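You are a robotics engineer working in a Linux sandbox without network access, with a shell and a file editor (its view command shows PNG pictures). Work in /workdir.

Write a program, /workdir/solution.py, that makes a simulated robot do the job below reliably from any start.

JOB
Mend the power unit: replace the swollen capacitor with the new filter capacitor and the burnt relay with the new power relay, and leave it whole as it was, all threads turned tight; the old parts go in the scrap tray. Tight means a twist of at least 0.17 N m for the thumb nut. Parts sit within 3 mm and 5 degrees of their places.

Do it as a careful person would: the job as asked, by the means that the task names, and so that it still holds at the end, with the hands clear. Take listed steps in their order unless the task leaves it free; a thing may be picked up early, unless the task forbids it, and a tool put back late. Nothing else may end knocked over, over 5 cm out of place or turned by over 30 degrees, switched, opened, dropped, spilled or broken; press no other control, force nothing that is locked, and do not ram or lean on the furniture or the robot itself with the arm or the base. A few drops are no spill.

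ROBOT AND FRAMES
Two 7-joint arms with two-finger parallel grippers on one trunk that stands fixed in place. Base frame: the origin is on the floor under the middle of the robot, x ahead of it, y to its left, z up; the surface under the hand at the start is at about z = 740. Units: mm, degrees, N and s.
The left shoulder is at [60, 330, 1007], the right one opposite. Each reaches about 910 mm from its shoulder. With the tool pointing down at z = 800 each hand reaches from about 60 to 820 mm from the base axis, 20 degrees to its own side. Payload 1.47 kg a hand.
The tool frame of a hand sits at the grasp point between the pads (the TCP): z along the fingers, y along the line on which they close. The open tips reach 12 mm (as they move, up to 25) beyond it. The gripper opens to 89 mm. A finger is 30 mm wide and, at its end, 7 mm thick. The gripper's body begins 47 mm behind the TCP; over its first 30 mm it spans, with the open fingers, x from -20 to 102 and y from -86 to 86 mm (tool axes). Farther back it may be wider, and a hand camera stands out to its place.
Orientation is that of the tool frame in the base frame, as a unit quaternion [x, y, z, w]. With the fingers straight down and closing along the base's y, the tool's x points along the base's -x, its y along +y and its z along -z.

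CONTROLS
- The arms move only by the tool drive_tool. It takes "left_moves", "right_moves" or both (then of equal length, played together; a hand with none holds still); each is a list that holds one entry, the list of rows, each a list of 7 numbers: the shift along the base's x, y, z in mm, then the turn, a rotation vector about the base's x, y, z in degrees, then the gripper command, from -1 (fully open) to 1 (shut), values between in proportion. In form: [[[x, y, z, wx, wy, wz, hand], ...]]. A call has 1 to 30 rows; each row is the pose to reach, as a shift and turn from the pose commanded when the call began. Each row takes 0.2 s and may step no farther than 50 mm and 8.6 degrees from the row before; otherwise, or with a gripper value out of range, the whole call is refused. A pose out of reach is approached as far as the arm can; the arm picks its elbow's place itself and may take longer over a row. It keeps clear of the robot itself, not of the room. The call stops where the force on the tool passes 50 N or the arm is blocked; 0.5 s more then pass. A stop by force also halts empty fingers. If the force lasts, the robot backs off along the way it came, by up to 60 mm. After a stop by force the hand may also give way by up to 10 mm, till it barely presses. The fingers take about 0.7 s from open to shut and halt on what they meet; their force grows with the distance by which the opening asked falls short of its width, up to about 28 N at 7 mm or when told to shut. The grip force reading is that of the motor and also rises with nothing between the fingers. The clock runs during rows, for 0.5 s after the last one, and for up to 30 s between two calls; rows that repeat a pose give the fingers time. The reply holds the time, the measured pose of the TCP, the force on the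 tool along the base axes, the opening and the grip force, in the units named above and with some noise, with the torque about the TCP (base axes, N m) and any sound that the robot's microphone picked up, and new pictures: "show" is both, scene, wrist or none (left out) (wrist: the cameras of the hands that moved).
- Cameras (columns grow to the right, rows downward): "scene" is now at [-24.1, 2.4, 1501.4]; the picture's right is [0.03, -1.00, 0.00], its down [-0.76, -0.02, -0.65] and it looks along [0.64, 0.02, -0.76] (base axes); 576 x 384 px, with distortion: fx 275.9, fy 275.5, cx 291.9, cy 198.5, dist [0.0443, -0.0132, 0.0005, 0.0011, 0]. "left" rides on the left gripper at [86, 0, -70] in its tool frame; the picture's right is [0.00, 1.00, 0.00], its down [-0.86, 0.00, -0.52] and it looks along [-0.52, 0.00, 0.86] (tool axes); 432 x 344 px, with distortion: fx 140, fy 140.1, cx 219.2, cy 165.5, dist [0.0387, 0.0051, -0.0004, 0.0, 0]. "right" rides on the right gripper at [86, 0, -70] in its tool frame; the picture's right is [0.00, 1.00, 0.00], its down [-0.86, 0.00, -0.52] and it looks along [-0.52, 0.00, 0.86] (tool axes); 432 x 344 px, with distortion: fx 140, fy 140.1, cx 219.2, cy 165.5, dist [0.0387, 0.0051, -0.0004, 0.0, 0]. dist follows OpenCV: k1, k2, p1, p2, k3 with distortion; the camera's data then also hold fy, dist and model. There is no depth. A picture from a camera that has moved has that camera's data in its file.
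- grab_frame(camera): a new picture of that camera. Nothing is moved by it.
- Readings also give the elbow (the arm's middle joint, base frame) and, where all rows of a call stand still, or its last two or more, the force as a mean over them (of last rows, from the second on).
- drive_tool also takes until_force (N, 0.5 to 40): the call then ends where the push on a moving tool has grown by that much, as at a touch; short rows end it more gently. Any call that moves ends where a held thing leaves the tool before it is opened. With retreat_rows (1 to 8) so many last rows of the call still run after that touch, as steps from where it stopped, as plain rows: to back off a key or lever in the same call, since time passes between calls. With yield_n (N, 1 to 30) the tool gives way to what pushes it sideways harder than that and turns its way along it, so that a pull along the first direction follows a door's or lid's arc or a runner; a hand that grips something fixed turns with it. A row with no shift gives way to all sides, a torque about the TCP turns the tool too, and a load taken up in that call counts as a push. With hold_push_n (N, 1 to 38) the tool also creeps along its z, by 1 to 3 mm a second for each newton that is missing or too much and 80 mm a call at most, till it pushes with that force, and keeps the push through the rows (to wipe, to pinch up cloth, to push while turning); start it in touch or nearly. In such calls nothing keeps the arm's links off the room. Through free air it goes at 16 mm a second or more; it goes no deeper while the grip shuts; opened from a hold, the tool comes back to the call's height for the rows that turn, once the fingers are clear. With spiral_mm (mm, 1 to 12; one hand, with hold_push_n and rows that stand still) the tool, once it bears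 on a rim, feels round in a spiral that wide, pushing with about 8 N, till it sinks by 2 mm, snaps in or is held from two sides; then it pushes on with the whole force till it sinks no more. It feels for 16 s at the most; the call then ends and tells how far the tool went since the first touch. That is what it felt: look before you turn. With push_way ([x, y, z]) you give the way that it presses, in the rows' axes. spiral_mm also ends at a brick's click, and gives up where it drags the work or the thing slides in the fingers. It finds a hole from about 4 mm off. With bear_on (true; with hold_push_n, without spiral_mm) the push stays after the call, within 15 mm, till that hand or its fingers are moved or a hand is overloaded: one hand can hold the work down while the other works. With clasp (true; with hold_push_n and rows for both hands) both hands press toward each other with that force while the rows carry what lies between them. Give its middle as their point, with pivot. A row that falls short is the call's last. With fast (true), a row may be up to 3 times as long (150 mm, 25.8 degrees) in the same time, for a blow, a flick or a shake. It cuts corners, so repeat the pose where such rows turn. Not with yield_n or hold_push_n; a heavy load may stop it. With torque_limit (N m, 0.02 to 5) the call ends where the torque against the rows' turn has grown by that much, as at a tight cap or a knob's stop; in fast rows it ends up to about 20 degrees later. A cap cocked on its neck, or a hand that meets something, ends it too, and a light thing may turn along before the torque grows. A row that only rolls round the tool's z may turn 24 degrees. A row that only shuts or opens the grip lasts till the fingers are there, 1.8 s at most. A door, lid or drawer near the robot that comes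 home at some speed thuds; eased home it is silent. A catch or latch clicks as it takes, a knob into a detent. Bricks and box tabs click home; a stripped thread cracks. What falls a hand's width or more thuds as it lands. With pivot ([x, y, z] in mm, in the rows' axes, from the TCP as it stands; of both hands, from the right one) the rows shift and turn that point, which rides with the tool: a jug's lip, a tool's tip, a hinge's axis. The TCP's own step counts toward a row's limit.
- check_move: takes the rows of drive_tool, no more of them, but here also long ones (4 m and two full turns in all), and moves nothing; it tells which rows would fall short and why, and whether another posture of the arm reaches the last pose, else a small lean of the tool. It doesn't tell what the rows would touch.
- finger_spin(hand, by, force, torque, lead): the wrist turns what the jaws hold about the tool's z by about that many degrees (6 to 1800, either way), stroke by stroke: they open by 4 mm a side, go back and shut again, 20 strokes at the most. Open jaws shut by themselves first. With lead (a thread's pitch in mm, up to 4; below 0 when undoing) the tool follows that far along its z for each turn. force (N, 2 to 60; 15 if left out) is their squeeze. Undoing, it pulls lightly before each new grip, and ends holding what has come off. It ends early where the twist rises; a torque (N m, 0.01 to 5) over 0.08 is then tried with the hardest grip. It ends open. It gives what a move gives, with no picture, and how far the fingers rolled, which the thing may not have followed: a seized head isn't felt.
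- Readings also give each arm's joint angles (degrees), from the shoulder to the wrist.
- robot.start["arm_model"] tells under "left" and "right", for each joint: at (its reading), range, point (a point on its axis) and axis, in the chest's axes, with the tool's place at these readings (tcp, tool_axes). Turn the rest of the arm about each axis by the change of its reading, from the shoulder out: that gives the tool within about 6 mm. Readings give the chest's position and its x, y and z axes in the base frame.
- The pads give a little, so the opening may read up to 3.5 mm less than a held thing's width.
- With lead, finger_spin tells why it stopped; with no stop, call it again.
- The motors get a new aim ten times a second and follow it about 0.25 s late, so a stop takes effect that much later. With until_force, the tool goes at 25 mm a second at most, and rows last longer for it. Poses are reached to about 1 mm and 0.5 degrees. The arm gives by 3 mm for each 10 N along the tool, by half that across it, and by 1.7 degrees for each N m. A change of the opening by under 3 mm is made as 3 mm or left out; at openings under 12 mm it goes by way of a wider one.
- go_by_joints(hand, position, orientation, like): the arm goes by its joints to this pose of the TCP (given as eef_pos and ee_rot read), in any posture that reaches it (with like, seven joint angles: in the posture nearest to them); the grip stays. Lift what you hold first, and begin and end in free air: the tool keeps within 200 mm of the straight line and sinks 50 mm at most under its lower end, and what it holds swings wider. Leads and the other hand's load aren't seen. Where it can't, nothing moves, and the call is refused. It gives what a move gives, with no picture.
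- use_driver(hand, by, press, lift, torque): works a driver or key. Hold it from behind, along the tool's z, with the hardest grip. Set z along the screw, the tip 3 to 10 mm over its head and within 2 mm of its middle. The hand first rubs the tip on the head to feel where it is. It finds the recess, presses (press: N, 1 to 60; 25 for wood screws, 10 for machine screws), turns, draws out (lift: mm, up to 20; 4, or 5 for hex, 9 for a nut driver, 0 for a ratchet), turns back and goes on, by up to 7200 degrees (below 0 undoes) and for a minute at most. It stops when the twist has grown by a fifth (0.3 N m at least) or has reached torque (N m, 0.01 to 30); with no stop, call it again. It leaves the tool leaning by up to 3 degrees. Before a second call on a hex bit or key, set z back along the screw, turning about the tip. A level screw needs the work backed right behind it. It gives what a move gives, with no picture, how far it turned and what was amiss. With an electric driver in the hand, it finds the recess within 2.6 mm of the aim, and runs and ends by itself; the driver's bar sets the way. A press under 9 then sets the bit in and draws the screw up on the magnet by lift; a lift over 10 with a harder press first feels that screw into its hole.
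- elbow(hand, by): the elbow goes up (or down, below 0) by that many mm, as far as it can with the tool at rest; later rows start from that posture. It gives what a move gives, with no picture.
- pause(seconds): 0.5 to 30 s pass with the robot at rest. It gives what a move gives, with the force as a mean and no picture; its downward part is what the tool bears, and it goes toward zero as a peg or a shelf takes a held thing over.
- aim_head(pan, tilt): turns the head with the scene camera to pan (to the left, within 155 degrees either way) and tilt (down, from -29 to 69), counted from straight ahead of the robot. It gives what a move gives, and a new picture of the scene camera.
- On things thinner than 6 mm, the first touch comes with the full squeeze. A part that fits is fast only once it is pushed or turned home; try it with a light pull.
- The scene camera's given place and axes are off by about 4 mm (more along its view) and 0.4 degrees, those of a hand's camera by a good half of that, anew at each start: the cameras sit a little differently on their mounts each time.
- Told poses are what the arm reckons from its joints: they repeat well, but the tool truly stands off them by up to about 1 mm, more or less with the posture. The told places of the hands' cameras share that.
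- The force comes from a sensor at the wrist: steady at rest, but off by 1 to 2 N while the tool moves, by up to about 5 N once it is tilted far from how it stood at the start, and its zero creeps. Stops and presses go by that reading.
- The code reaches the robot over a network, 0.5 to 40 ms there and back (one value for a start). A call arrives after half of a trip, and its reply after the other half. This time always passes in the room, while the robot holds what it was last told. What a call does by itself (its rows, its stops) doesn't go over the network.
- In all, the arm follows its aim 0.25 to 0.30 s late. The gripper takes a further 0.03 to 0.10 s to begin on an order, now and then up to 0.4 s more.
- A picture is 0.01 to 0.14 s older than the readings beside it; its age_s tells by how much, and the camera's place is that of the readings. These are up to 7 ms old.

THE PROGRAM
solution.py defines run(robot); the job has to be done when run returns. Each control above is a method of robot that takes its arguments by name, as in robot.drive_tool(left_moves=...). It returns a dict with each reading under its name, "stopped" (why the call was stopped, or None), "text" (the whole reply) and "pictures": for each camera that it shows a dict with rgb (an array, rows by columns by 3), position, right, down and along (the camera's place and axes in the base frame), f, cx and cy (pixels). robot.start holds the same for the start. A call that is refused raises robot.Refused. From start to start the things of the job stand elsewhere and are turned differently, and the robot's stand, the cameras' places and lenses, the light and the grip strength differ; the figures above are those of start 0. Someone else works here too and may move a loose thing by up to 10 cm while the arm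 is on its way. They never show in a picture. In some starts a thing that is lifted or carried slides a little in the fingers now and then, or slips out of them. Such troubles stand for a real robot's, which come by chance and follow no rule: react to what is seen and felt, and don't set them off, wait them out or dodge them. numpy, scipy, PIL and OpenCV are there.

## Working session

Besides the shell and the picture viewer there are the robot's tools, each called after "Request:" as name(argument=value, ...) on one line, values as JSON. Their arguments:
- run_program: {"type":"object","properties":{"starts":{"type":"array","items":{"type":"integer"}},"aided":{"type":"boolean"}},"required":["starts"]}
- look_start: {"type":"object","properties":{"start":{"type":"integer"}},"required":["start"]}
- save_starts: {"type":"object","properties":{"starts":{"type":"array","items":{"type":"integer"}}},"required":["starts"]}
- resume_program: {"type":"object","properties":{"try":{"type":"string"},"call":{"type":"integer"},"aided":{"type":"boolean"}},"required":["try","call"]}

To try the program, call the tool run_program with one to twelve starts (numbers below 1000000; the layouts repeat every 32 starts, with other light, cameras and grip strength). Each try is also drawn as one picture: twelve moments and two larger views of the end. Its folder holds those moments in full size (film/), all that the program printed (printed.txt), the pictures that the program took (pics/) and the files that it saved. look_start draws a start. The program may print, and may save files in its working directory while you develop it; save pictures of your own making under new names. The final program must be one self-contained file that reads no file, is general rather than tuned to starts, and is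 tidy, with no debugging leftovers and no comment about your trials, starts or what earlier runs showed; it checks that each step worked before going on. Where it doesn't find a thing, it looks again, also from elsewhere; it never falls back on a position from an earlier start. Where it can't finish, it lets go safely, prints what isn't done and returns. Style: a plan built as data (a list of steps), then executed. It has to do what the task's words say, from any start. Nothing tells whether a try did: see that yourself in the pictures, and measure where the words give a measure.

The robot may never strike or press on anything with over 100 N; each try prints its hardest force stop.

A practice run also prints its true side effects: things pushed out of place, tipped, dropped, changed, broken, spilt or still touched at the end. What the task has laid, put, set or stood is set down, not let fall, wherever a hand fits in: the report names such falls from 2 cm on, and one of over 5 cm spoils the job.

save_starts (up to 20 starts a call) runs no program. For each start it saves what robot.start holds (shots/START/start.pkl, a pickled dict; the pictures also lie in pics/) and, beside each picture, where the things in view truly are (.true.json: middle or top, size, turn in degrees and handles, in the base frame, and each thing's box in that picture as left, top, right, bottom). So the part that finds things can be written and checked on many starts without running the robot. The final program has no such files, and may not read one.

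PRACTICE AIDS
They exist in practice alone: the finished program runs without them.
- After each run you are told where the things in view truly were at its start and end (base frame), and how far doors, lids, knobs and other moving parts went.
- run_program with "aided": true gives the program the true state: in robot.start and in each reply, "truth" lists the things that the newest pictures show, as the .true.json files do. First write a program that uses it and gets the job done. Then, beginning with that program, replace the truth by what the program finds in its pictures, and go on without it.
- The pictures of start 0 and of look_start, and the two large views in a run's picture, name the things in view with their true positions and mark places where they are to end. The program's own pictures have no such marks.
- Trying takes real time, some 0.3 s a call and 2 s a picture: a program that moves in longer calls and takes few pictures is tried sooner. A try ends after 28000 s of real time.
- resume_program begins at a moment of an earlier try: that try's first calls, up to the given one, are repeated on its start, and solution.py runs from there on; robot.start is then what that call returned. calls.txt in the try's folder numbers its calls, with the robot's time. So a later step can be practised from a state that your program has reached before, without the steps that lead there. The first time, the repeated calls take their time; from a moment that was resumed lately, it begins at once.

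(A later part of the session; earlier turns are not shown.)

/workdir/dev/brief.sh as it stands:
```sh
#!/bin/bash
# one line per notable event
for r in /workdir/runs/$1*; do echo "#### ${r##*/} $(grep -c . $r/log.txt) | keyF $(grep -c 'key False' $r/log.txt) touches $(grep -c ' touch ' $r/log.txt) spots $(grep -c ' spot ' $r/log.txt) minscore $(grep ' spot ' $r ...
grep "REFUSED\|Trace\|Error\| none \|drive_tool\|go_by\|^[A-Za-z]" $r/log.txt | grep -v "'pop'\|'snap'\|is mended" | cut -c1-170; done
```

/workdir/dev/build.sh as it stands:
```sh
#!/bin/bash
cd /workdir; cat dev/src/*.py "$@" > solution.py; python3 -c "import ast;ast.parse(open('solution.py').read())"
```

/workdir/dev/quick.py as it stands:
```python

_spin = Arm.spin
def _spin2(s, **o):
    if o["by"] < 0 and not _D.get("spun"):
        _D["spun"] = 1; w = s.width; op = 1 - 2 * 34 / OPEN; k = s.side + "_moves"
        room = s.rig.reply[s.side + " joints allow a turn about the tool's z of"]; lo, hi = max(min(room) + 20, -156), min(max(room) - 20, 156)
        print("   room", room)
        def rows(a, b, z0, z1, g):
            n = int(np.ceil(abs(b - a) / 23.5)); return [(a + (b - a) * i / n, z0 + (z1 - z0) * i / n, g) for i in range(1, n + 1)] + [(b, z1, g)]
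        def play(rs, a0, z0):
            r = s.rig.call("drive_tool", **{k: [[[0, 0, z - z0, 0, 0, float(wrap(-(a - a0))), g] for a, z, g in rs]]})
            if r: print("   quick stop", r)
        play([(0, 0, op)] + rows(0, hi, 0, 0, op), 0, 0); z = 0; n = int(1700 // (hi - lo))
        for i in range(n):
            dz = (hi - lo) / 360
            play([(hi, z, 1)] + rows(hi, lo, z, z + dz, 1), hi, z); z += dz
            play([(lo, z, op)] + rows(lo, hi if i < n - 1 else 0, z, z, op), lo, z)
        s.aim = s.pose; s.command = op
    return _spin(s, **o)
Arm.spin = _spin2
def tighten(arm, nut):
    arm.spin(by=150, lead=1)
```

```bash
cd /workdir/dev; ./build.sh dev/dbg.py dev/quick.py
```

```text
(no output)
```

Request:
run_program(starts=[235,224,225,226,228,230,231,232,233,234,236,238], aided=true)

```text
start 235: the program ran to its end; ended at 654 s after 417 calls; force stops 0; side effects: none; picture: runs/043_start235/film.png
truly, at the start (base frame, mm): vented guard middle [665.0, 32.0, 795.0], turned -90.0 degrees; filter capacitor middle [484.0, 244.0, 755.0], turned 177.0 degrees; power relay middle [721.0, 230.0, 753.0], turned 51.0 degrees; thumb nut middle [665.0, 32.0, 829.0], turned -90.0 degrees; burnt relay middle [634.0, 32.0, 788.0], turned -90.0 degrees; psu scrap top [684.0, -99.0, 744.0], turned -12.0 degrees; spares holder middle [579.0, 257.0, 747.0], turned -84.0 degrees; power unit middle [665.0, 80.0, 785.0], turned -90.0 degrees
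truly, at the end (base frame, mm): vented guard middle [661.0, 31.0, 795.0], turned -91.0 degrees; power relay middle [630.0, 32.0, 788.0], turned -92.0 degrees; thumb nut middle [661.0, 31.0, 835.0], turned 75.0 degrees; swollen capacitor middle [724.0, -108.0, 759.0], turned -105.0 degrees; burnt relay middle [666.0, -102.0, 763.0], turned -103.0 degrees; psu scrap top [692.0, -99.0, 744.0], turned -12.0 degrees; spares holder middle [579.0, 257.0, 747.0], turned -84.0 degrees; microfibre cloth middle [623.0, -512.0, 853.0], its own corners [[530.0, -415.0, 853.0], [524.0, -600.0, 853.0], [710.0, -607.0, 853.0], [716.0, -422.0, 853.0]], 100% lying open; power unit middle [662.0, 79.0, 785.0], turned -92.0 degrees; scrap tray middle [692.0, -99.0, 751.0], turned -12.0 degrees
put the burnt relay in the scrap tray: the burnt relay didn't come to rest where it should
screw the thumb nut tight: the thumb nut slipped out of the left hand
The power unit is mended.

start 224: the program ran to its end; ended at 653 s after 377 calls; force stops 0; side effects: none; picture: runs/043_start224/film.png
truly, at the start (base frame, mm): vented guard middle [615.0, 32.0, 795.0], turned -90.0 degrees; filter capacitor middle [683.0, 349.0, 755.0], turned -145.0 degrees; power relay middle [520.0, 245.0, 753.0], turned -159.0 degrees; thumb nut middle [615.0, 32.0, 829.0], turned -90.0 degrees; burnt relay middle [584.0, 32.0, 788.0], turned -90.0 degrees; psu scrap top [558.0, -181.0, 744.0], turned -19.0 degrees; scrap tray middle [558.0, -181.0, 751.0], turned -19.0 degrees; power unit middle [615.0, 80.0, 785.0], turned -90.0 degrees; spares holder middle [702.0, 265.0, 747.0], turned -92.0 degrees
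truly, at the end (base frame, mm): vented guard middle [612.0, 29.0, 795.0], turned -91.0 degrees; filter capacitor middle [642.0, 29.0, 791.0], turned -91.0 degrees; power relay middle [581.0, 30.0, 788.0], turned -91.0 degrees; thumb nut middle [611.0, 30.0, 835.0], turned 164.0 degrees; swollen capacitor middle [582.0, -187.0, 759.0], turned -109.0 degrees; burnt relay middle [523.0, -168.0, 763.0], turned -109.0 degrees; psu scrap top [558.0, -181.0, 744.0], turned -19.0 degrees; scrap tray middle [558.0, -181.0, 751.0], turned -19.0 degrees; microfibre cloth middle [573.0, -512.0, 853.0], its own corners [[480.0, -415.0, 853.0], [474.0, -600.0, 853.0], [660.0, -607.0, 853.0], [666.0, -422.0, 853.0]], 100% lying open; power unit middle [612.0, 78.0, 785.0], turned -91.0 degrees; spares holder middle [702.0, 265.0, 747.0], turned -92.0 degrees
truly, parts that move: socket clamp turns from 0 (shut) to 105 (open) degrees: -0 at the start, -0 to -0 on the way, -0 at the end
The power unit is mended.

start 225: the program ran to its end; ended at 422 s after 239 calls; force stops 0; side effects: none; picture: runs/043_start225/film.png
truly, at the start (base frame, mm): vented guard middle [665.0, 82.0, 795.0], turned -90.0 degrees; filter capacitor middle [530.0, 141.0, 755.0], turned -57.0 degrees; power relay middle [673.0, 276.0, 753.0], turned 155.0 degrees; thumb nut middle [665.0, 82.0, 829.0], turned -90.0 degrees; burnt relay middle [634.0, 82.0, 788.0], turned -90.0 degrees; psu scrap top [690.0, -87.0, 744.0], turned -6.0 degrees; spares holder middle [631.0, 371.0, 747.0], turned -82.0 degrees; scrap tray middle [690.0, -87.0, 751.0], turned -6.0 degrees; power unit middle [665.0, 130.0, 785.0], turned -90.0 degrees; microfibre cloth middle [623.0,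 -462.0, 853.0], its own corners [[530.0, -365.0, 853.0], [524.0, -550.0, 853.0], [710.0, -557.0, 853.0], [716.0, -372.0, 853.0]], 100% lying open
truly, at the end (base frame, mm): vented guard middle [526.0, -45.0, 768.0], turned -90.0 degrees; filter capacitor middle [555.0, 121.0, 762.0], turned -86.0 degrees; power relay middle [673.0, 276.0, 753.0], turned 155.0 degrees; thumb nut middle [511.0, 30.0, 746.0], turned -133.0 degrees; swollen capacitor middle [664.0, -83.0, 759.0], turned -95.0 degrees; burnt relay middle [632.0, 81.0, 788.0], turned -91.0 degrees; psu scrap top [690.0, -87.0, 744.0], turned -6.0 degrees; microfibre cloth middle [623.0, -462.0, 853.0], its own corners [[530.0, -365.0, 853.0], [524.0, -550.0, 853.0], [710.0, -557.0, 853.0], [716.0, -372.0, 853.0]], 100% lying open; spares holder middle [631.0, 371.0, 747.0], turned -82.0 degrees; power unit middle [664.0, 129.0, 785.0], turned -91.0 degrees; scrap tray middle [690.0, -87.0, 751.0], turned -6.0 degrees
truly, parts that move: socket clamp turns from 0 (shut) to 105 (open) degrees: -0 at the start, -0 to -0 on the way, -0 at the end
plug in the filter capacitor: the right hand missed the filter capacitor
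plug in the filter capacitor: the filter capacitor's key mark can't be made out
Can't plug in the filter capacitor: there is no free spot for the filter capacitor.
clearing the left hand: there is no free spot for the filter capacitor
clearing the left hand: there is no free spot for the filter capacitor
Not done: plug in the filter capacitor; pull the burnt relay; put the burnt relay in the scrap tray; plug in the power relay; put the guard back; screw the thumb nut tight; take the hands clear

start 226: the program ran to its end; ended at 682 s after 409 calls; force stops 0; side effects: none; picture: runs/043_start226/film.png
truly, at the start (base frame, mm): vented guard middle [665.0, 32.0, 795.0], turned -90.0 degrees; filter capacitor middle [545.0, 52.0, 755.0], turned 151.0 degrees; power relay middle [524.0, 255.0, 753.0], turned -87.0 degrees; thumb nut middle [665.0, 32.0, 829.0], turned -90.0 degrees; burnt relay middle [634.0, 32.0, 788.0], turned -90.0 degrees; psu scrap top [653.0, -182.0, 744.0], turned -14.0 degrees; power unit middle [665.0, 80.0, 785.0], turned -90.0 degrees
truly, at the end (base frame, mm): vented guard middle [664.0, 32.0, 795.0], turned -90.0 degrees; power relay middle [633.0, 32.0, 788.0], turned -91.0 degrees; thumb nut middle [664.0, 32.0, 835.0], turned 81.0 degrees; swollen capacitor middle [626.0, -173.0, 759.0], turned -103.0 degrees; burnt relay middle [684.0, -189.0, 763.0], turned -104.0 degrees; psu scrap top [653.0, -182.0, 744.0], turned -14.0 degrees; microfibre cloth middle [623.0, -512.0, 853.0], its own corners [[530.0, -415.0, 853.0], [524.0, -600.0, 853.0], [710.0, -607.0, 853.0], [716.0, -422.0, 853.0]], 100% lying open; scrap tray middle [653.0, -182.0, 751.0], turned -14.0 degrees; power unit middle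 [664.0, 80.0, 785.0], turned -90.0 degrees; spares holder middle [720.0, 314.0, 747.0], turned -97.0 degrees
The power unit is mended.

start 228: the program ran to its end; ended at 603 s after 348 calls; force stops 0; side effects: none; picture: runs/043_start228/film.png
truly, at the start (base frame, mm): vented guard middle [665.0, 32.0, 795.0], turned -90.0 degrees; filter capacitor middle [571.0, 207.0, 755.0], turned 178.0 degrees; power relay middle [523.0, 306.0, 753.0], turned -55.0 degrees; thumb nut middle [665.0, 32.0, 829.0], turned -90.0 degrees; burnt relay middle [634.0, 32.0, 788.0], turned -90.0 degrees; psu scrap top [700.0, -185.0, 744.0], turned -29.0 degrees; power unit middle [665.0, 80.0, 785.0], turned -90.0 degrees; scrap tray middle [700.0, -185.0, 751.0], turned -29.0 degrees
truly, at the end (base frame, mm): vented guard middle [664.0, 30.0, 795.0], turned -91.0 degrees; power relay middle [632.0, 31.0, 788.0], turned -91.0 degrees; thumb nut middle [663.0, 31.0, 835.0], turned 73.0 degrees; swollen capacitor middle [726.0, -197.0, 759.0], turned -120.0 degrees; burnt relay middle [671.0, -177.0, 763.0], turned -119.0 degrees; psu scrap top [700.0, -185.0, 744.0], turned -29.0 degrees; microfibre cloth middle [623.0, -512.0, 853.0], its own corners [[530.0, -415.0, 853.0], [524.0, -600.0, 853.0], [710.0, -607.0, 853.0], [716.0, -422.0, 853.0]], 100% lying open; power unit middle [664.0, 79.0, 785.0], turned -91.0 degrees; spares holder middle [709.0, 288.0, 747.0], turned -110.0 degrees; scrap tray middle [700.0, -185.0, 751.0], turned -29.0 degrees
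truly, parts that move: socket clamp turns from 0 (shut) to 105 (open) degrees: -0 at the start, -0 to -0 on the way, -0 at the end
The power unit is mended.

start 230: the program ran to its end; ended at 649 s after 384 calls; force stops 0; side effects: none; picture: runs/043_start230/film.png
truly, at the start (base frame, mm): vented guard middle [665.0, 32.0, 795.0], turned -90.0 degrees; filter capacitor middle [606.0, 262.0, 755.0], turned 11.0 degrees; power relay middle [527.0, 95.0, 753.0], turned 68.0 degrees; thumb nut middle [665.0, 32.0, 829.0], turned -90.0 degrees; psu scrap top [628.0, -147.0, 744.0], turned -8.0 degrees; scrap tray middle [628.0, -147.0, 751.0], turned -8.0 degrees; microfibre cloth middle [623.0, -512.0, 853.0], its own corners [[530.0, -415.0, 853.0], [524.0, -600.0, 853.0], [710.0, -607.0, 853.0], [716.0, -422.0, 853.0]], 100% lying open
truly, at the end (base frame, mm): vented guard middle [663.0, 30.0, 795.0], turned -91.0 degrees; power relay middle [632.0, 31.0, 789.0], turned -91.0 degrees; thumb nut middle [662.0, 31.0, 835.0], turned 104.0 degrees; swollen capacitor middle [651.0, -148.0, 759.0], turned -98.0 degrees; burnt relay middle [589.0, -160.0, 763.0], turned -98.0 degrees; psu scrap top [629.0, -147.0, 744.0], turned -8.0 degrees; microfibre cloth middle [623.0, -512.0, 853.0], its own corners [[530.0, -415.0, 853.0], [524.0, -600.0, 853.0], [710.0, -607.0, 853.0], [716.0, -422.0, 853.0]], 100% lying open; scrap tray middle [629.0, -147.0, 751.0], turned -8.0 degrees; spares holder middle [688.0, 276.0, 747.0], turned -91.0 degrees; power unit middle [663.0, 79.0, 785.0], turned -91.0 degrees
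take the thumb nut off: the thumb nut slipped out of the left hand
The power unit is mended.

start 231: the program ran to its end; ended at 596 s after 365 calls; force stops 0; side effects: none; picture: runs/043_start231/film.png
truly, at the start (base frame, mm): vented guard middle [615.0, 32.0, 795.0], turned -90.0 degrees; filter capacitor middle [483.0, 185.0, 755.0], turned 99.0 degrees; power relay middle [726.0, 142.0, 753.0], turned -126.0 degrees; thumb nut middle [615.0, 32.0, 829.0], turned -90.0 degrees; burnt relay middle [584.0, 32.0, 788.0], turned -90.0 degrees; psu scrap top [633.0, -167.0, 744.0], turned -1.0 degrees; scrap tray middle [633.0, -167.0, 751.0], turned -1.0 degrees; power unit middle [615.0, 80.0, 785.0], turned -90.0 degrees; microfibre cloth middle [573.0, -512.0, 853.0], its own corners [[480.0, -415.0, 853.0], [474.0, -600.0, 853.0], [660.0, -607.0, 853.0], [666.0, -422.0, 853.0]], 100% lying open; spares holder middle [662.0, 308.0, 747.0], turned -109.0 degrees
truly, at the end (base frame, mm): vented guard middle [614.0, 31.0, 795.0], turned -91.0 degrees; power relay middle [582.0, 31.0, 788.0], turned -91.0 degrees; thumb nut middle [613.0, 31.0, 835.0], turned -177.0 degrees; swollen capacitor middle [658.0, -168.0, 759.0], turned -91.0 degrees; burnt relay middle [596.0, -167.0, 763.0], turned -91.0 degrees; psu scrap top [633.0, -167.0, 744.0], turned -1.0 degrees; microfibre cloth middle [573.0, -512.0, 853.0], its own corners [[480.0, -415.0, 853.0], [474.0, -600.0, 853.0], [660.0, -607.0, 853.0], [666.0, -422.0, 853.0]], 100% lying open; power unit middle [614.0, 79.0, 785.0], turned -91.0 degrees; scrap tray middle [633.0, -167.0, 751.0], turned -1.0 degrees; spares holder middle [662.0, 308.0, 747.0], turned -109.0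 degrees
The power unit is mended.

start 232: the program ran to its end; ended at 591 s after 354 calls; force stops 0; side effects: none; picture: runs/043_start232/film.png
truly, at the start (base frame, mm): vented guard middle [665.0, 32.0, 795.0], turned -90.0 degrees; filter capacitor middle [542.0, 106.0, 755.0], turned -28.0 degrees; power relay middle [549.0, 221.0, 753.0], turned 58.0 degrees; thumb nut middle [665.0, 32.0, 829.0], turned -90.0 degrees; burnt relay middle [634.0, 32.0, 788.0], turned -90.0 degrees; psu scrap top [691.0, -149.0, 744.0], turned -16.0 degrees; power unit middle [665.0, 80.0, 785.0], turned -90.0 degrees; spares holder middle [684.0, 287.0, 747.0], turned -62.0 degrees
truly, at the end (base frame, mm): vented guard middle [662.0, 30.0, 795.0], turned -91.0 degrees; power relay middle [631.0, 31.0, 789.0], turned -91.0 degrees; thumb nut middle [662.0, 31.0, 835.0], turned 79.0 degrees; swollen capacitor middle [716.0, -156.0, 759.0], turned -106.0 degrees; burnt relay middle [657.0, -135.0, 763.0], turned -106.0 degrees; psu scrap top [691.0, -149.0, 744.0], turned -16.0 degrees; microfibre cloth middle [623.0, -512.0, 853.0], its own corners [[530.0, -415.0, 853.0], [524.0, -600.0, 853.0], [710.0, -607.0, 853.0], [716.0, -422.0, 853.0]], 100% lying open; spares holder middle [684.0, 287.0, 747.0], turned -62.0 degrees; power unit middle [663.0, 79.0, 785.0], turned -91.0 degrees; scrap tray middle [691.0, -149.0, 751.0], turned -16.0 degrees
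truly, parts that move: socket clamp turns from 0 (shut) to 105 (open) degrees: -0 at the start, -0 to -0 on the way, -0 at the end
The power unit is mended.

start 233: the program ran to its end; ended at 807 s after 474 calls; force stops 0; side effects: none; picture: runs/043_start233/film.png
truly, at the start (base frame, mm): vented guard middle [665.0, 82.0, 795.0], turned -90.0 degrees; filter capacitor middle [555.0, 461.0, 755.0], turned 102.0 degrees; power relay middle [491.0, 193.0, 753.0], turned 137.0 degrees; thumb nut middle [665.0, 82.0, 829.0], turned -90.0 degrees; burnt relay middle [634.0, 82.0, 788.0], turned -90.0 degrees; psu scrap top [650.0, -89.0, 744.0], turned -32.0 degrees; scrap tray middle [650.0, -89.0, 751.0], turned -32.0 degrees; spares holder middle [652.0, 317.0, 747.0], turned -100.0 degrees; power unit middle [665.0, 130.0, 785.0], turned -90.0 degrees
truly, at the end (base frame, mm): vented guard middle [663.0, 81.0, 795.0], turned -91.0 degrees; power relay middle [632.0, 82.0, 788.0], turned -91.0 degrees; thumb nut middle [663.0, 81.0, 835.0], turned 75.0 degrees; swollen capacitor middle [627.0, -74.0, 759.0], turned -122.0 degrees; burnt relay middle [673.0, -103.0, 763.0], turned -125.0 degrees; psu scrap top [651.0, -89.0, 744.0], turned -32.0 degrees; microfibre cloth middle [623.0, -462.0, 853.0], its own corners [[530.0, -365.0, 853.0], [524.0, -550.0, 853.0], [710.0, -557.0, 853.0], [716.0, -372.0, 853.0]], 100% lying open; spares holder middle [652.0, 317.0, 747.0], turned -100.0 degrees; scrap tray middle [651.0, -89.0, 751.0], turned -32.0 degrees; power unit middle [664.0, 129.0, 785.0], turned -91.0 degrees
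take the guard off: the guard didn't come to rest where it should
plug in the filter capacitor: the filter capacitor slipped out of the left hand
plug in the filter capacitor: the filter capacitor slipped out of the left hand
plug in the filter capacitor: the filter capacitor slipped out of the left hand
The power unit is mended.

start 234: the program ran to its end; ended at 655 s after 404 calls; force stops 0; side effects: none; picture: runs/043_start234/film.png
truly, at the start (base frame, mm): vented guard middle [665.0, 32.0, 795.0], turned -90.0 degrees; filter capacitor middle [655.0, 205.0, 755.0], turned -13.0 degrees; power relay middle [535.0, 147.0, 753.0], turned 126.0 degrees; thumb nut middle [665.0, 32.0, 829.0], turned -90.0 degrees; psu scrap top [743.0, -148.0, 744.0], turned -13.0 degrees; power unit middle [665.0, 80.0, 785.0], turned -90.0 degrees; scrap tray middle [743.0, -148.0, 751.0], turned -13.0 degrees
truly, at the end (base frame, mm): vented guard middle [663.0, 31.0, 795.0], turned -91.0 degrees; power relay middle [632.0, 32.0, 788.0], turned -91.0 degrees; thumb nut middle [662.0, 31.0, 835.0], turned 74.0 degrees; swollen capacitor middle [716.0, -143.0, 759.0], turned -103.0 degrees; burnt relay middle [768.0, -153.0, 763.0], turned -103.0 degrees; psu scrap top [744.0, -148.0, 744.0], turned -13.0 degrees; microfibre cloth middle [623.0, -512.0, 853.0], its own corners [[530.0, -415.0, 853.0], [524.0, -600.0, 853.0], [710.0, -607.0, 853.0], [716.0, -422.0, 853.0]], 100% lying open; spares holder middle [671.0, 315.0, 747.0], turned -107.0 degrees; power unit middle [663.0, 79.0, 785.0], turned -91.0 degrees
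The power unit is mended.

start 236: the program ran to its end; ended at 614 s after 371 calls; force stops 0; side effects: none; picture: runs/043_start236/film.png
truly, at the start (base frame, mm): vented guard middle [665.0, 32.0, 795.0], turned -90.0 degrees; filter capacitor middle [700.0, 331.0, 755.0], turned 11.0 degrees; power relay middle [539.0, 232.0, 753.0], turned 58.0 degrees; thumb nut middle [665.0, 32.0, 829.0], turned -90.0 degrees; burnt relay middle [634.0, 32.0, 788.0], turned -90.0 degrees; psu scrap top [667.0, -174.0, 744.0], turned -16.0 degrees; spares holder middle [658.0, 259.0, 747.0], turned -72.0 degrees; power unit middle [665.0, 80.0, 785.0], turned -90.0 degrees; scrap tray middle [667.0, -174.0, 751.0], turned -16.0 degrees
truly, at the end (base frame, mm): vented guard middle [661.0, 30.0, 795.0], turned -92.0 degrees; power relay middle [630.0, 31.0, 788.0], turned -92.0 degrees; thumb nut middle [661.0, 30.0, 835.0], turned 76.0 degrees; swollen capacitor middle [694.0, -181.0, 759.0], turned -106.0 degrees; burnt relay middle [631.0, -165.0, 763.0], turned -106.0 degrees; psu scrap top [668.0, -174.0, 744.0], turned -16.0 degrees; microfibre cloth middle [623.0, -512.0, 853.0], its own corners [[530.0, -415.0, 853.0], [524.0, -600.0, 853.0], [710.0, -607.0, 853.0], [716.0, -422.0, 853.0]], 100% lying open; spares holder middle [658.0, 259.0, 747.0], turned -71.0 degrees; scrap tray middle [668.0, -174.0, 751.0], turned -16.0 degrees; power unit middle [662.0, 78.0, 785.0], turned -92.0 degrees
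The power unit is mended.

start 238: the program ran to its end; ended at 643 s after 386 calls; force stops 0; side effects: none; picture: runs/043_start238/film.png
truly, at the start (base frame, mm): vented guard middle [665.0, 82.0, 795.0], turned -90.0 degrees; filter capacitor middle [626.0, 407.0, 755.0], turned -47.0 degrees; power relay middle [770.0, 262.0, 753.0], turned -54.0 degrees; thumb nut middle [665.0, 82.0, 829.0], turned -90.0 degrees; burnt relay middle [634.0, 82.0, 788.0], turned -90.0 degrees; psu scrap top [672.0, -65.0, 744.0], turned 28.0 degrees; scrap tray middle [672.0, -65.0, 751.0], turned 28.0 degrees; spares holder middle [630.0, 288.0, 747.0], turned -91.0 degrees; power unit middle [665.0, 130.0, 785.0], turned -90.0 degrees
truly, at the end (base frame, mm): vented guard middle [664.0, 80.0, 795.0], turned -91.0 degrees; power relay middle [632.0, 81.0, 788.0], turned -91.0 degrees; thumb nut middle [663.0, 81.0, 835.0], turned 74.0 degrees; swollen capacitor middle [698.0, -52.0, 759.0], turned -62.0 degrees; burnt relay middle [659.0, -72.0, 761.0], turned -61.0 degrees; psu scrap top [673.0, -64.0, 744.0], turned 28.0 degrees; microfibre cloth middle [623.0, -462.0, 853.0], its own corners [[530.0, -365.0, 853.0], [524.0, -550.0, 853.0], [710.0, -557.0, 853.0], [716.0, -372.0, 853.0]], 100% lying open; spares holder middle [630.0, 288.0, 747.0], turned -91.0 degrees; power unit middle [664.0, 129.0, 785.0], turned -91.0 degrees; scrap tray middle [673.0, -64.0, 751.0], turned 28.0 degrees
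The power unit is mended.
```

```bash
cd /workdir; dev/brief.sh 043
```

```text
#### 043_start224 167 | keyF 7 touches 6 spots 26 minscore 0.9 1.13  | left:use left:use left:use left:use 
#### 043_start225 93 | keyF 16 touches 0 spots 16 minscore Can't plug in the filter capacitor: there is no free spot for the filter capacitor. clearing the left hand: there is no free spot for the filter capacitor  | left:use 
plug in the filter capacitor: the right hand missed the filter capacitor
plug in the filter capacitor: the filter capacitor's key mark can't be made out
Can't plug in the filter capacitor: there is no free spot for the filter capacitor.
clearing the left hand: there is no free spot for the filter capacitor
clearing the left hand: there is no free spot for the filter capacitor
Not done: plug in the filter capacitor; pull the burnt relay; put the burnt relay in the scrap tray; plug in the power relay; put the guard back; screw the thumb nut tigh
#### 043_start226 169 | keyF 3 touches 8 spots 28 minscore 0.82 0.96  | left:use left:use left:use left:use 
#### 043_start228 153 | keyF 1 touches 6 spots 25 minscore 0.93 1.01  | left:use left:use left:use left:use 
#### 043_start230 165 | keyF 1 touches 7 spots 27 minscore 0.92 0.94  | left:use left:use left:use left:use 
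[44 134s] drive_tool {} stopped in row 23 (left hand): the held thing left the tool; the commanded pose is now the measured one z 793.2 w 0.0
take the thumb nut off: the thumb nut slipped out of the left hand
#### 043_start231 152 | keyF 1 touches 6 spots 25 minscore 0.95 0.99  | left:use left:use left:use left:use 
#### 043_start232 153 | keyF 1 touches 6 spots 25 minscore 0.88 1.03  | left:use left:use left:use left:use 
#### 043_start233 207 | keyF 1 touches 6 spots 38 minscore 0.77 0.98  | left:move left:use left:tip left:use left:tip left:use left:use left:use left:use 
take the guard off: the guard didn't come to rest where it should
[145 300s] drive_tool {} stopped in row 24 (left hand): the held thing left the tool; the commanded pose is now the measured one z 798.3 w 0.0
plug in the filter capacitor: the filter capacitor slipped out of the left hand
[191 374s] drive_tool {} stopped in row 4 (left hand): the held thing left the tool; the commanded pose is now the measured one z 802.5 w 0.8
plug in the filter capacitor: the filter capacitor slipped out of the left hand
plug in the filter capacitor: the filter capacitor slipped out of the left hand
#### 043_start234 166 | keyF 1 touches 6 spots 28 minscore 0.95 1.12  | left:move left:use left:use left:use left:use 
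#### 043_start235 180 | keyF 6 touches 6 spots 31 minscore 0.82 1.02  | left:use left:use left:use left:use left:use 
put the burnt relay in the scrap tray: the burnt relay didn't come to rest where it should
[379 583s] drive_tool {} stopped in row 1 (left hand): the held thing left the tool; the commanded pose is now the measured one z 784.2 w 0.0
screw the thumb nut tight: the thumb nut slipped out of the left hand
#### 043_start236 160 | keyF 1 touches 8 spots 26 minscore 0.92 1.07  | left:use left:use left:use left:use 
#### 043_start238 164 | keyF 3 touches 6 spots 26 minscore 0.84 0.91  | left:use left:use left:use left:use 
[158 297s] go_by_joints {'the right forearm leant on something, up to 7 N': ''} None z 819.8 w 30.0
[159 298s] go_by_joints {'the right forearm leant on something, up to 9 N': ''} None z 816.7 w 30.0
```

```bash
cd /workdir; ls; ls dev; wc -l dev/src/*.py
```

```text
dev
pics
runs
shots
solution.py
start0
v
avg.py
ba.py
brief.sh
build.sh
cat.pkl
dbg.py
ds.py
e.py
e1.py
e2.py
e3.py
e4.py
e5.py
e6.py
e7.py
e8.py
e9.py
ec.py
ef.py
fake.py
g1.py
g2.py
g3.py
g4.py
gb.py
geo.py
hb.pkl
hb.py
hb2.pkl
hb2.py
hb3.py
hb4.py
hb5.py
kb.py
kb2.py
kb3.py
kin.py
layouts.pkl
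lb.py
lg.sh
lib0.py
mont.py
nb.py
parts.py
quick.py
rb.py
rb2.py
rec.py
recall.sh
resume.py
sb.pkl
sb.py
sb2.py
show.py
sim.py
simall.sh
src
src_v1
src_v2
src_v3
src_v4
src_v5a
src_v6
src_v7
src_v8
sub.py
t1.py
t10.py
t11.py
t12.py
t13.py
t14.py
t15.py
t16.py
t2.py
t3.py
t4.py
t5.py
t6.py
t7.py
t8.py
t9.py
truth.py
u1.py
u2.py
ub.py
vis.py
x1.py
x2.py
x3.py
x4.py
x5.py
x6.py
x_peck.py
   119 dev/src/10_base.py
   117 dev/src/20_chain.py
   115 dev/src/22_shapes.py
   299 dev/src/25_view.py
   276 dev/src/27_things.py
   340 dev/src/30_arm.py
   252 dev/src/40_rig.py
   423 dev/src/50_skills.py
   173 dev/src/90_plan.py
  2114 total
```

```bash
cd /workdir; cat dev/src/10_base.py dev/src/20_chain.py
```

```text
"""Mend the power unit: swap its capacitor and its relay, then close it up again.

The right hand opens the unit, pulls the old parts and plugs in the new ones.
The new parts lie on their sides, so the left hand lifts each one by its pin end
and offers it to the right hand, which takes it by the head.

Lengths are in mm, angles in degrees, forces in N; poses are 4 x 4 matrices.
"""
import copy
import itertools
from collections import namedtuple

import cv2
import numpy as np
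from scipy.spatial.distance import cdist
from scipy.spatial.transform import Rotation as Rot

TABLE = 740.0


class Failed(Exception):
    """A step that can't be finished."""


class Slipped(Exception):
    """An attempt that went wrong in a way that a fresh attempt may mend."""


# ---------------------------------------------------------------- poses

def shift(x=0.0, y=0.0, z=0.0):
    pose = np.eye(4)
    pose[:3, 3] = x, y, z
    return pose


def turn(x=0.0, y=0.0, z=0.0):
    pose = np.eye(4)
    pose[:3, :3] = cv2.Rodrigues(np.radians([x, y, z]))[0]
    return pose


def inv(pose):
    return np.linalg.inv(pose)


def carry(pose, points):
    return np.asarray(points, float) @ pose[:3, :3].T + pose[:3, 3]


def rotvec(pose):
    return Rot.from_matrix(pose[:3, :3]).as_rotvec(degrees=True)


def heading(vector):
    return float(np.degrees(np.arctan2(vector[1], vector[0])))


def wrap(angle, period=360.0):
    return (angle + period / 2) % period - period / 2


def unit_vector(vector):
    vector = np.asarray(vector, float)
    return vector / np.maximum(np.linalg.norm(vector, axis=-1, keepdims=True), 1e-9)


def flat(x, y, z=TABLE, yaw=0.0):
    """The pose of a level thing."""
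    return shift(x, y, z) @ turn(z=yaw)


FINGERS_DOWN = turn(y=180)


def over(x, y, z, yaw=0.0):
    """A tool pose with the fingers down; at yaw 0 the camera is on the robot's side."""
    return flat(x, y, z, yaw) @ FINGERS_DOWN


def raised(pose, by):
    return shift(z=by) @ pose


def at_height(pose, z):
    return raised(pose, z - pose[2, 3])


def apart(first, second):
    return float(np.linalg.norm((first - second)[:3, 3]))


def aligning(start, end):
    """The least turn that takes one direction into another."""
    axis = np.cross(start, end)
    return turn(*unit_vector(axis) * np.degrees(np.arctan2(np.linalg.norm(axis), np.dot(start, end))))


UP = np.array([0.0, 0.0, 1.0])
LEVEL = np.eye(4)
Box = namedtuple("Box", "pose half")


def box(pose, x, y, z):
    """The box that spans these ranges in the frame of the pose."""
    low, high = np.array([x, y, z], float).T
    return Box(pose @ shift(*(low + high) / 2), (high - low) / 2)


def distance_to(boxes, points):
    """The signed distance from each point to the nearest of the boxes."""
    nearest = np.full(points.shape[:-1], 1e4)
    for pose, half in boxes:
        beyond = np.abs((points - pose[:3, 3]) @ pose[:3, :3]) - half
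        gap = np.linalg.norm(np.maximum(beyond, 0), axis=-1) + np.minimum(beyond.max(-1), 0)
        nearest = np.minimum(nearest, gap)
    return nearest


# ---------------------------------------------------------------- arm geometry

OPEN = 89.0
FINGER_HALF = 15.0
LINKS = 10


def tip_reach(width):
    """How far the fingertips stand beyond the TCP at this opening."""
    return float(np.interp(width, [0, 22, 36, 45, 60, 75, 89], [24.6, 25.4, 24.7, 23.7, 21.1, 17.2, 12.3]))


def hand_balls(width):
    """Balls (x, y, z, radius) in the tool frame that cover the fingers, the body and the camera."""
    tip, half = tip_reach(width), width / 2
    balls = [(0, 0, -140, 48), (-36, 0, -100, 27), (86, 0, -70, 26), (50, 0, -100, 24)]
    for side in (-1, 1):
        balls += [(x, side * (half + 4), tip - back, 4.5) for x in (-11, 0, 11) for back in (4.5, 12, 20, 28, 36)]
        balls += [(x, side * (half + 8), tip - back, 5.5) for x in (-5, 5) for back in (19, 28, 36)]
        balls += [(0, side * (half + 10), tip - 46, 14), (0, side * (half + 24), tip - 63, 19),
                  (0, side * 24, -80, 33), (0, side * 20, -112, 38)]
    return np.array(balls, float)


class Chain:
    """The joints of one arm. Its methods take many postures at once, one to a row."""

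    def __init__(self, start, side):
        model = start["arm_model"][side]
        chest = np.eye(4)
        chest[:3, :3], chest[:3, 3] = np.array(start["chest axes"]).T, start["chest position"]
        self.zero = np.array(model["at"])
        self.low, self.high = np.array(model["range"]).T
        self.points = carry(chest, model["point"])
        self.axes = unit_vector(model["axis"]) @ chest[:3, :3].T
        self.tool = np.eye(4)
        self.tool[:3, :3] = Rot.from_matrix(np.array(model["tool_axes"]).T).as_matrix()
        self.tool[:3, 3] = model["tcp"]
        self.tool = chest @ self.tool
        self.cross = np.array([np.cross(np.eye(3), axis) for axis in self.axes])

    def forward(self, postures):
        """The tool poses, and the points and axes of the joints."""
        angles = np.radians(np.atleast_2d(postures) - self.zero)[..., None, None]
        turns = np.eye(3) + np.sin(angles) * self.cross + (1 - np.cos(angles)) * (self.cross @ self.cross)
        links = np.tile(np.eye(4), turns.shape[:2] + (1, 1))
        links[..., :3, :3] = turns
        links[..., :3, 3] = self.points - np.einsum("njab,jb->nja", turns, self.points)
        for joint in range(1, 7):
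            links[:, joint] = links[:, joint - 1] @ links[:, joint]
        points = np.einsum("njab,jb->nja", links[..., :3, :3], self.points) + links[..., :3, 3]
        axes = np.einsum("njab,jb->nja", links[..., :3, :3], self.axes)
        return links[:, 6] @ self.tool, points, axes

    def _toward(self, postures, pose, damping):
        """The least change of the joints that leads toward the pose, and how far off the tool is."""
        tools, points, axes = self.forward(postures)
        lever = 200.0
        jacobian = np.concatenate([np.cross(axes, tools[:, None, :3, 3] - points), lever * axes], -1)
        off = np.c_[pose[..., :3, 3] - tools[:, :3, 3],
                    lever * Rot.from_matrix(pose[..., :3, :3] @ tools[:, :3, :3].transpose(0, 2, 1)).as_rotvec()]
        normal = jacobian.transpose(0, 2, 1) @ jacobian + damping ** 2 * np.eye(6)
        change = (jacobian @ np.linalg.solve(normal, off[..., None]))[..., 0]
        return np.degrees(change), np.linalg.norm(off, axis=1)

    def postures(self, pose, near):
        """A spread of postures that reach the pose, with the elbow above the wrist's line and the forearm not turned over."""
        bearing = heading(pose[:3, 3] - self.points[0]) * np.sign(self.axes[0, 2])
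        found = np.array([near] + [[bearing - 0.6 * swivel, 35, swivel, 90, wrist, 70, near[6]]
                                   for swivel in range(-120, 121, 15) for wrist in (-70, 0, 70)], float)
        for _ in range(28):
            change, off = self._toward(found, pose, 8.0)
            found += change * np.minimum(1, 25 / (np.abs(change).max(1, keepdims=True) + 1e-9))
        found = wrap(found)
        return found[(off < 0.5) & (self.play(found) > 3) & (np.abs(found[:, 4]) < 125)]

    def follow(self, postures, poses):
        """The postures that the controller passes while the tool moves through these poses."""
        postures, path = np.atleast_2d(postures).astype(float), []
        for pose in poses:
            for _ in range(2):
                change, off = self._toward(postures, pose, 2.0)
                postures = postures + np.clip(change, -15, 15)
            path.append(np.where(off[:, None] < 3, postures, self.high))
        return np.stack(path, 1)

    def play(self, postures):
        """How far the joint nearest to its end is from that end."""
        return np.minimum(postures - self.low, self.high - postures).min(-1)

    def balls(self, postures, hand):
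        """The middles and radii of balls that cover the arm: LINKS of them, then the given ones of the hand."""
        tools, points, axes = self.forward(postures)
        shoulder, elbow, wrist, flange = points[:, 0], points[:, 3], points[:, 5], points[:, 6]
        forearm = axes[:, 4] * np.sign(np.sum(axes[:, 4] * (wrist - elbow), 1, keepdims=True))
        links = [((shoulder + elbow) / 2, 68), (elbow - 20 * axes[:, 3], 55), (elbow + 68 * axes[:, 3], 58),
                 (wrist - 325 * forearm + 30 * axes[:, 3], 55), (wrist - 220 * forearm, 55),
                 (wrist - 140 * forearm, 52), (wrist - 25 * forearm + 50 * axes[:, 5], 48),
                 (wrist - 25 * forearm - 50 * axes[:, 5], 48), (flange - 110 * tools[:, :3, 2], 55),
                 (flange - 40 * tools[:, :3, 2], 50)]
        held = hand[:, :3] @ tools[:, :3, :3].transpose(0, 2, 1) + tools[:, None, :3, 3]
        middles = np.concatenate([np.stack([middle for middle, _ in links], 1), held], 1)
        return middles, np.r_[[radius for _, radius in links], hand[:, 3]]


def poses_between(first, last, step=15.0, angle=6.0, least=1):
    """Poses along the straight way from one pose to another, without the first."""
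    way, spin = last[:3, 3] - first[:3, 3], rotvec(last @ inv(first))
    count = max(least, int(np.ceil(max(np.linalg.norm(way) / step, np.linalg.norm(spin) / angle) - 1e-6)))
    poses = []
    for share in np.arange(1, count + 1) / count:
        pose = turn(*spin * share) @ first
        pose[:3, 3] = first[:3, 3] + way * share
        poses.append(pose)
    return poses
```

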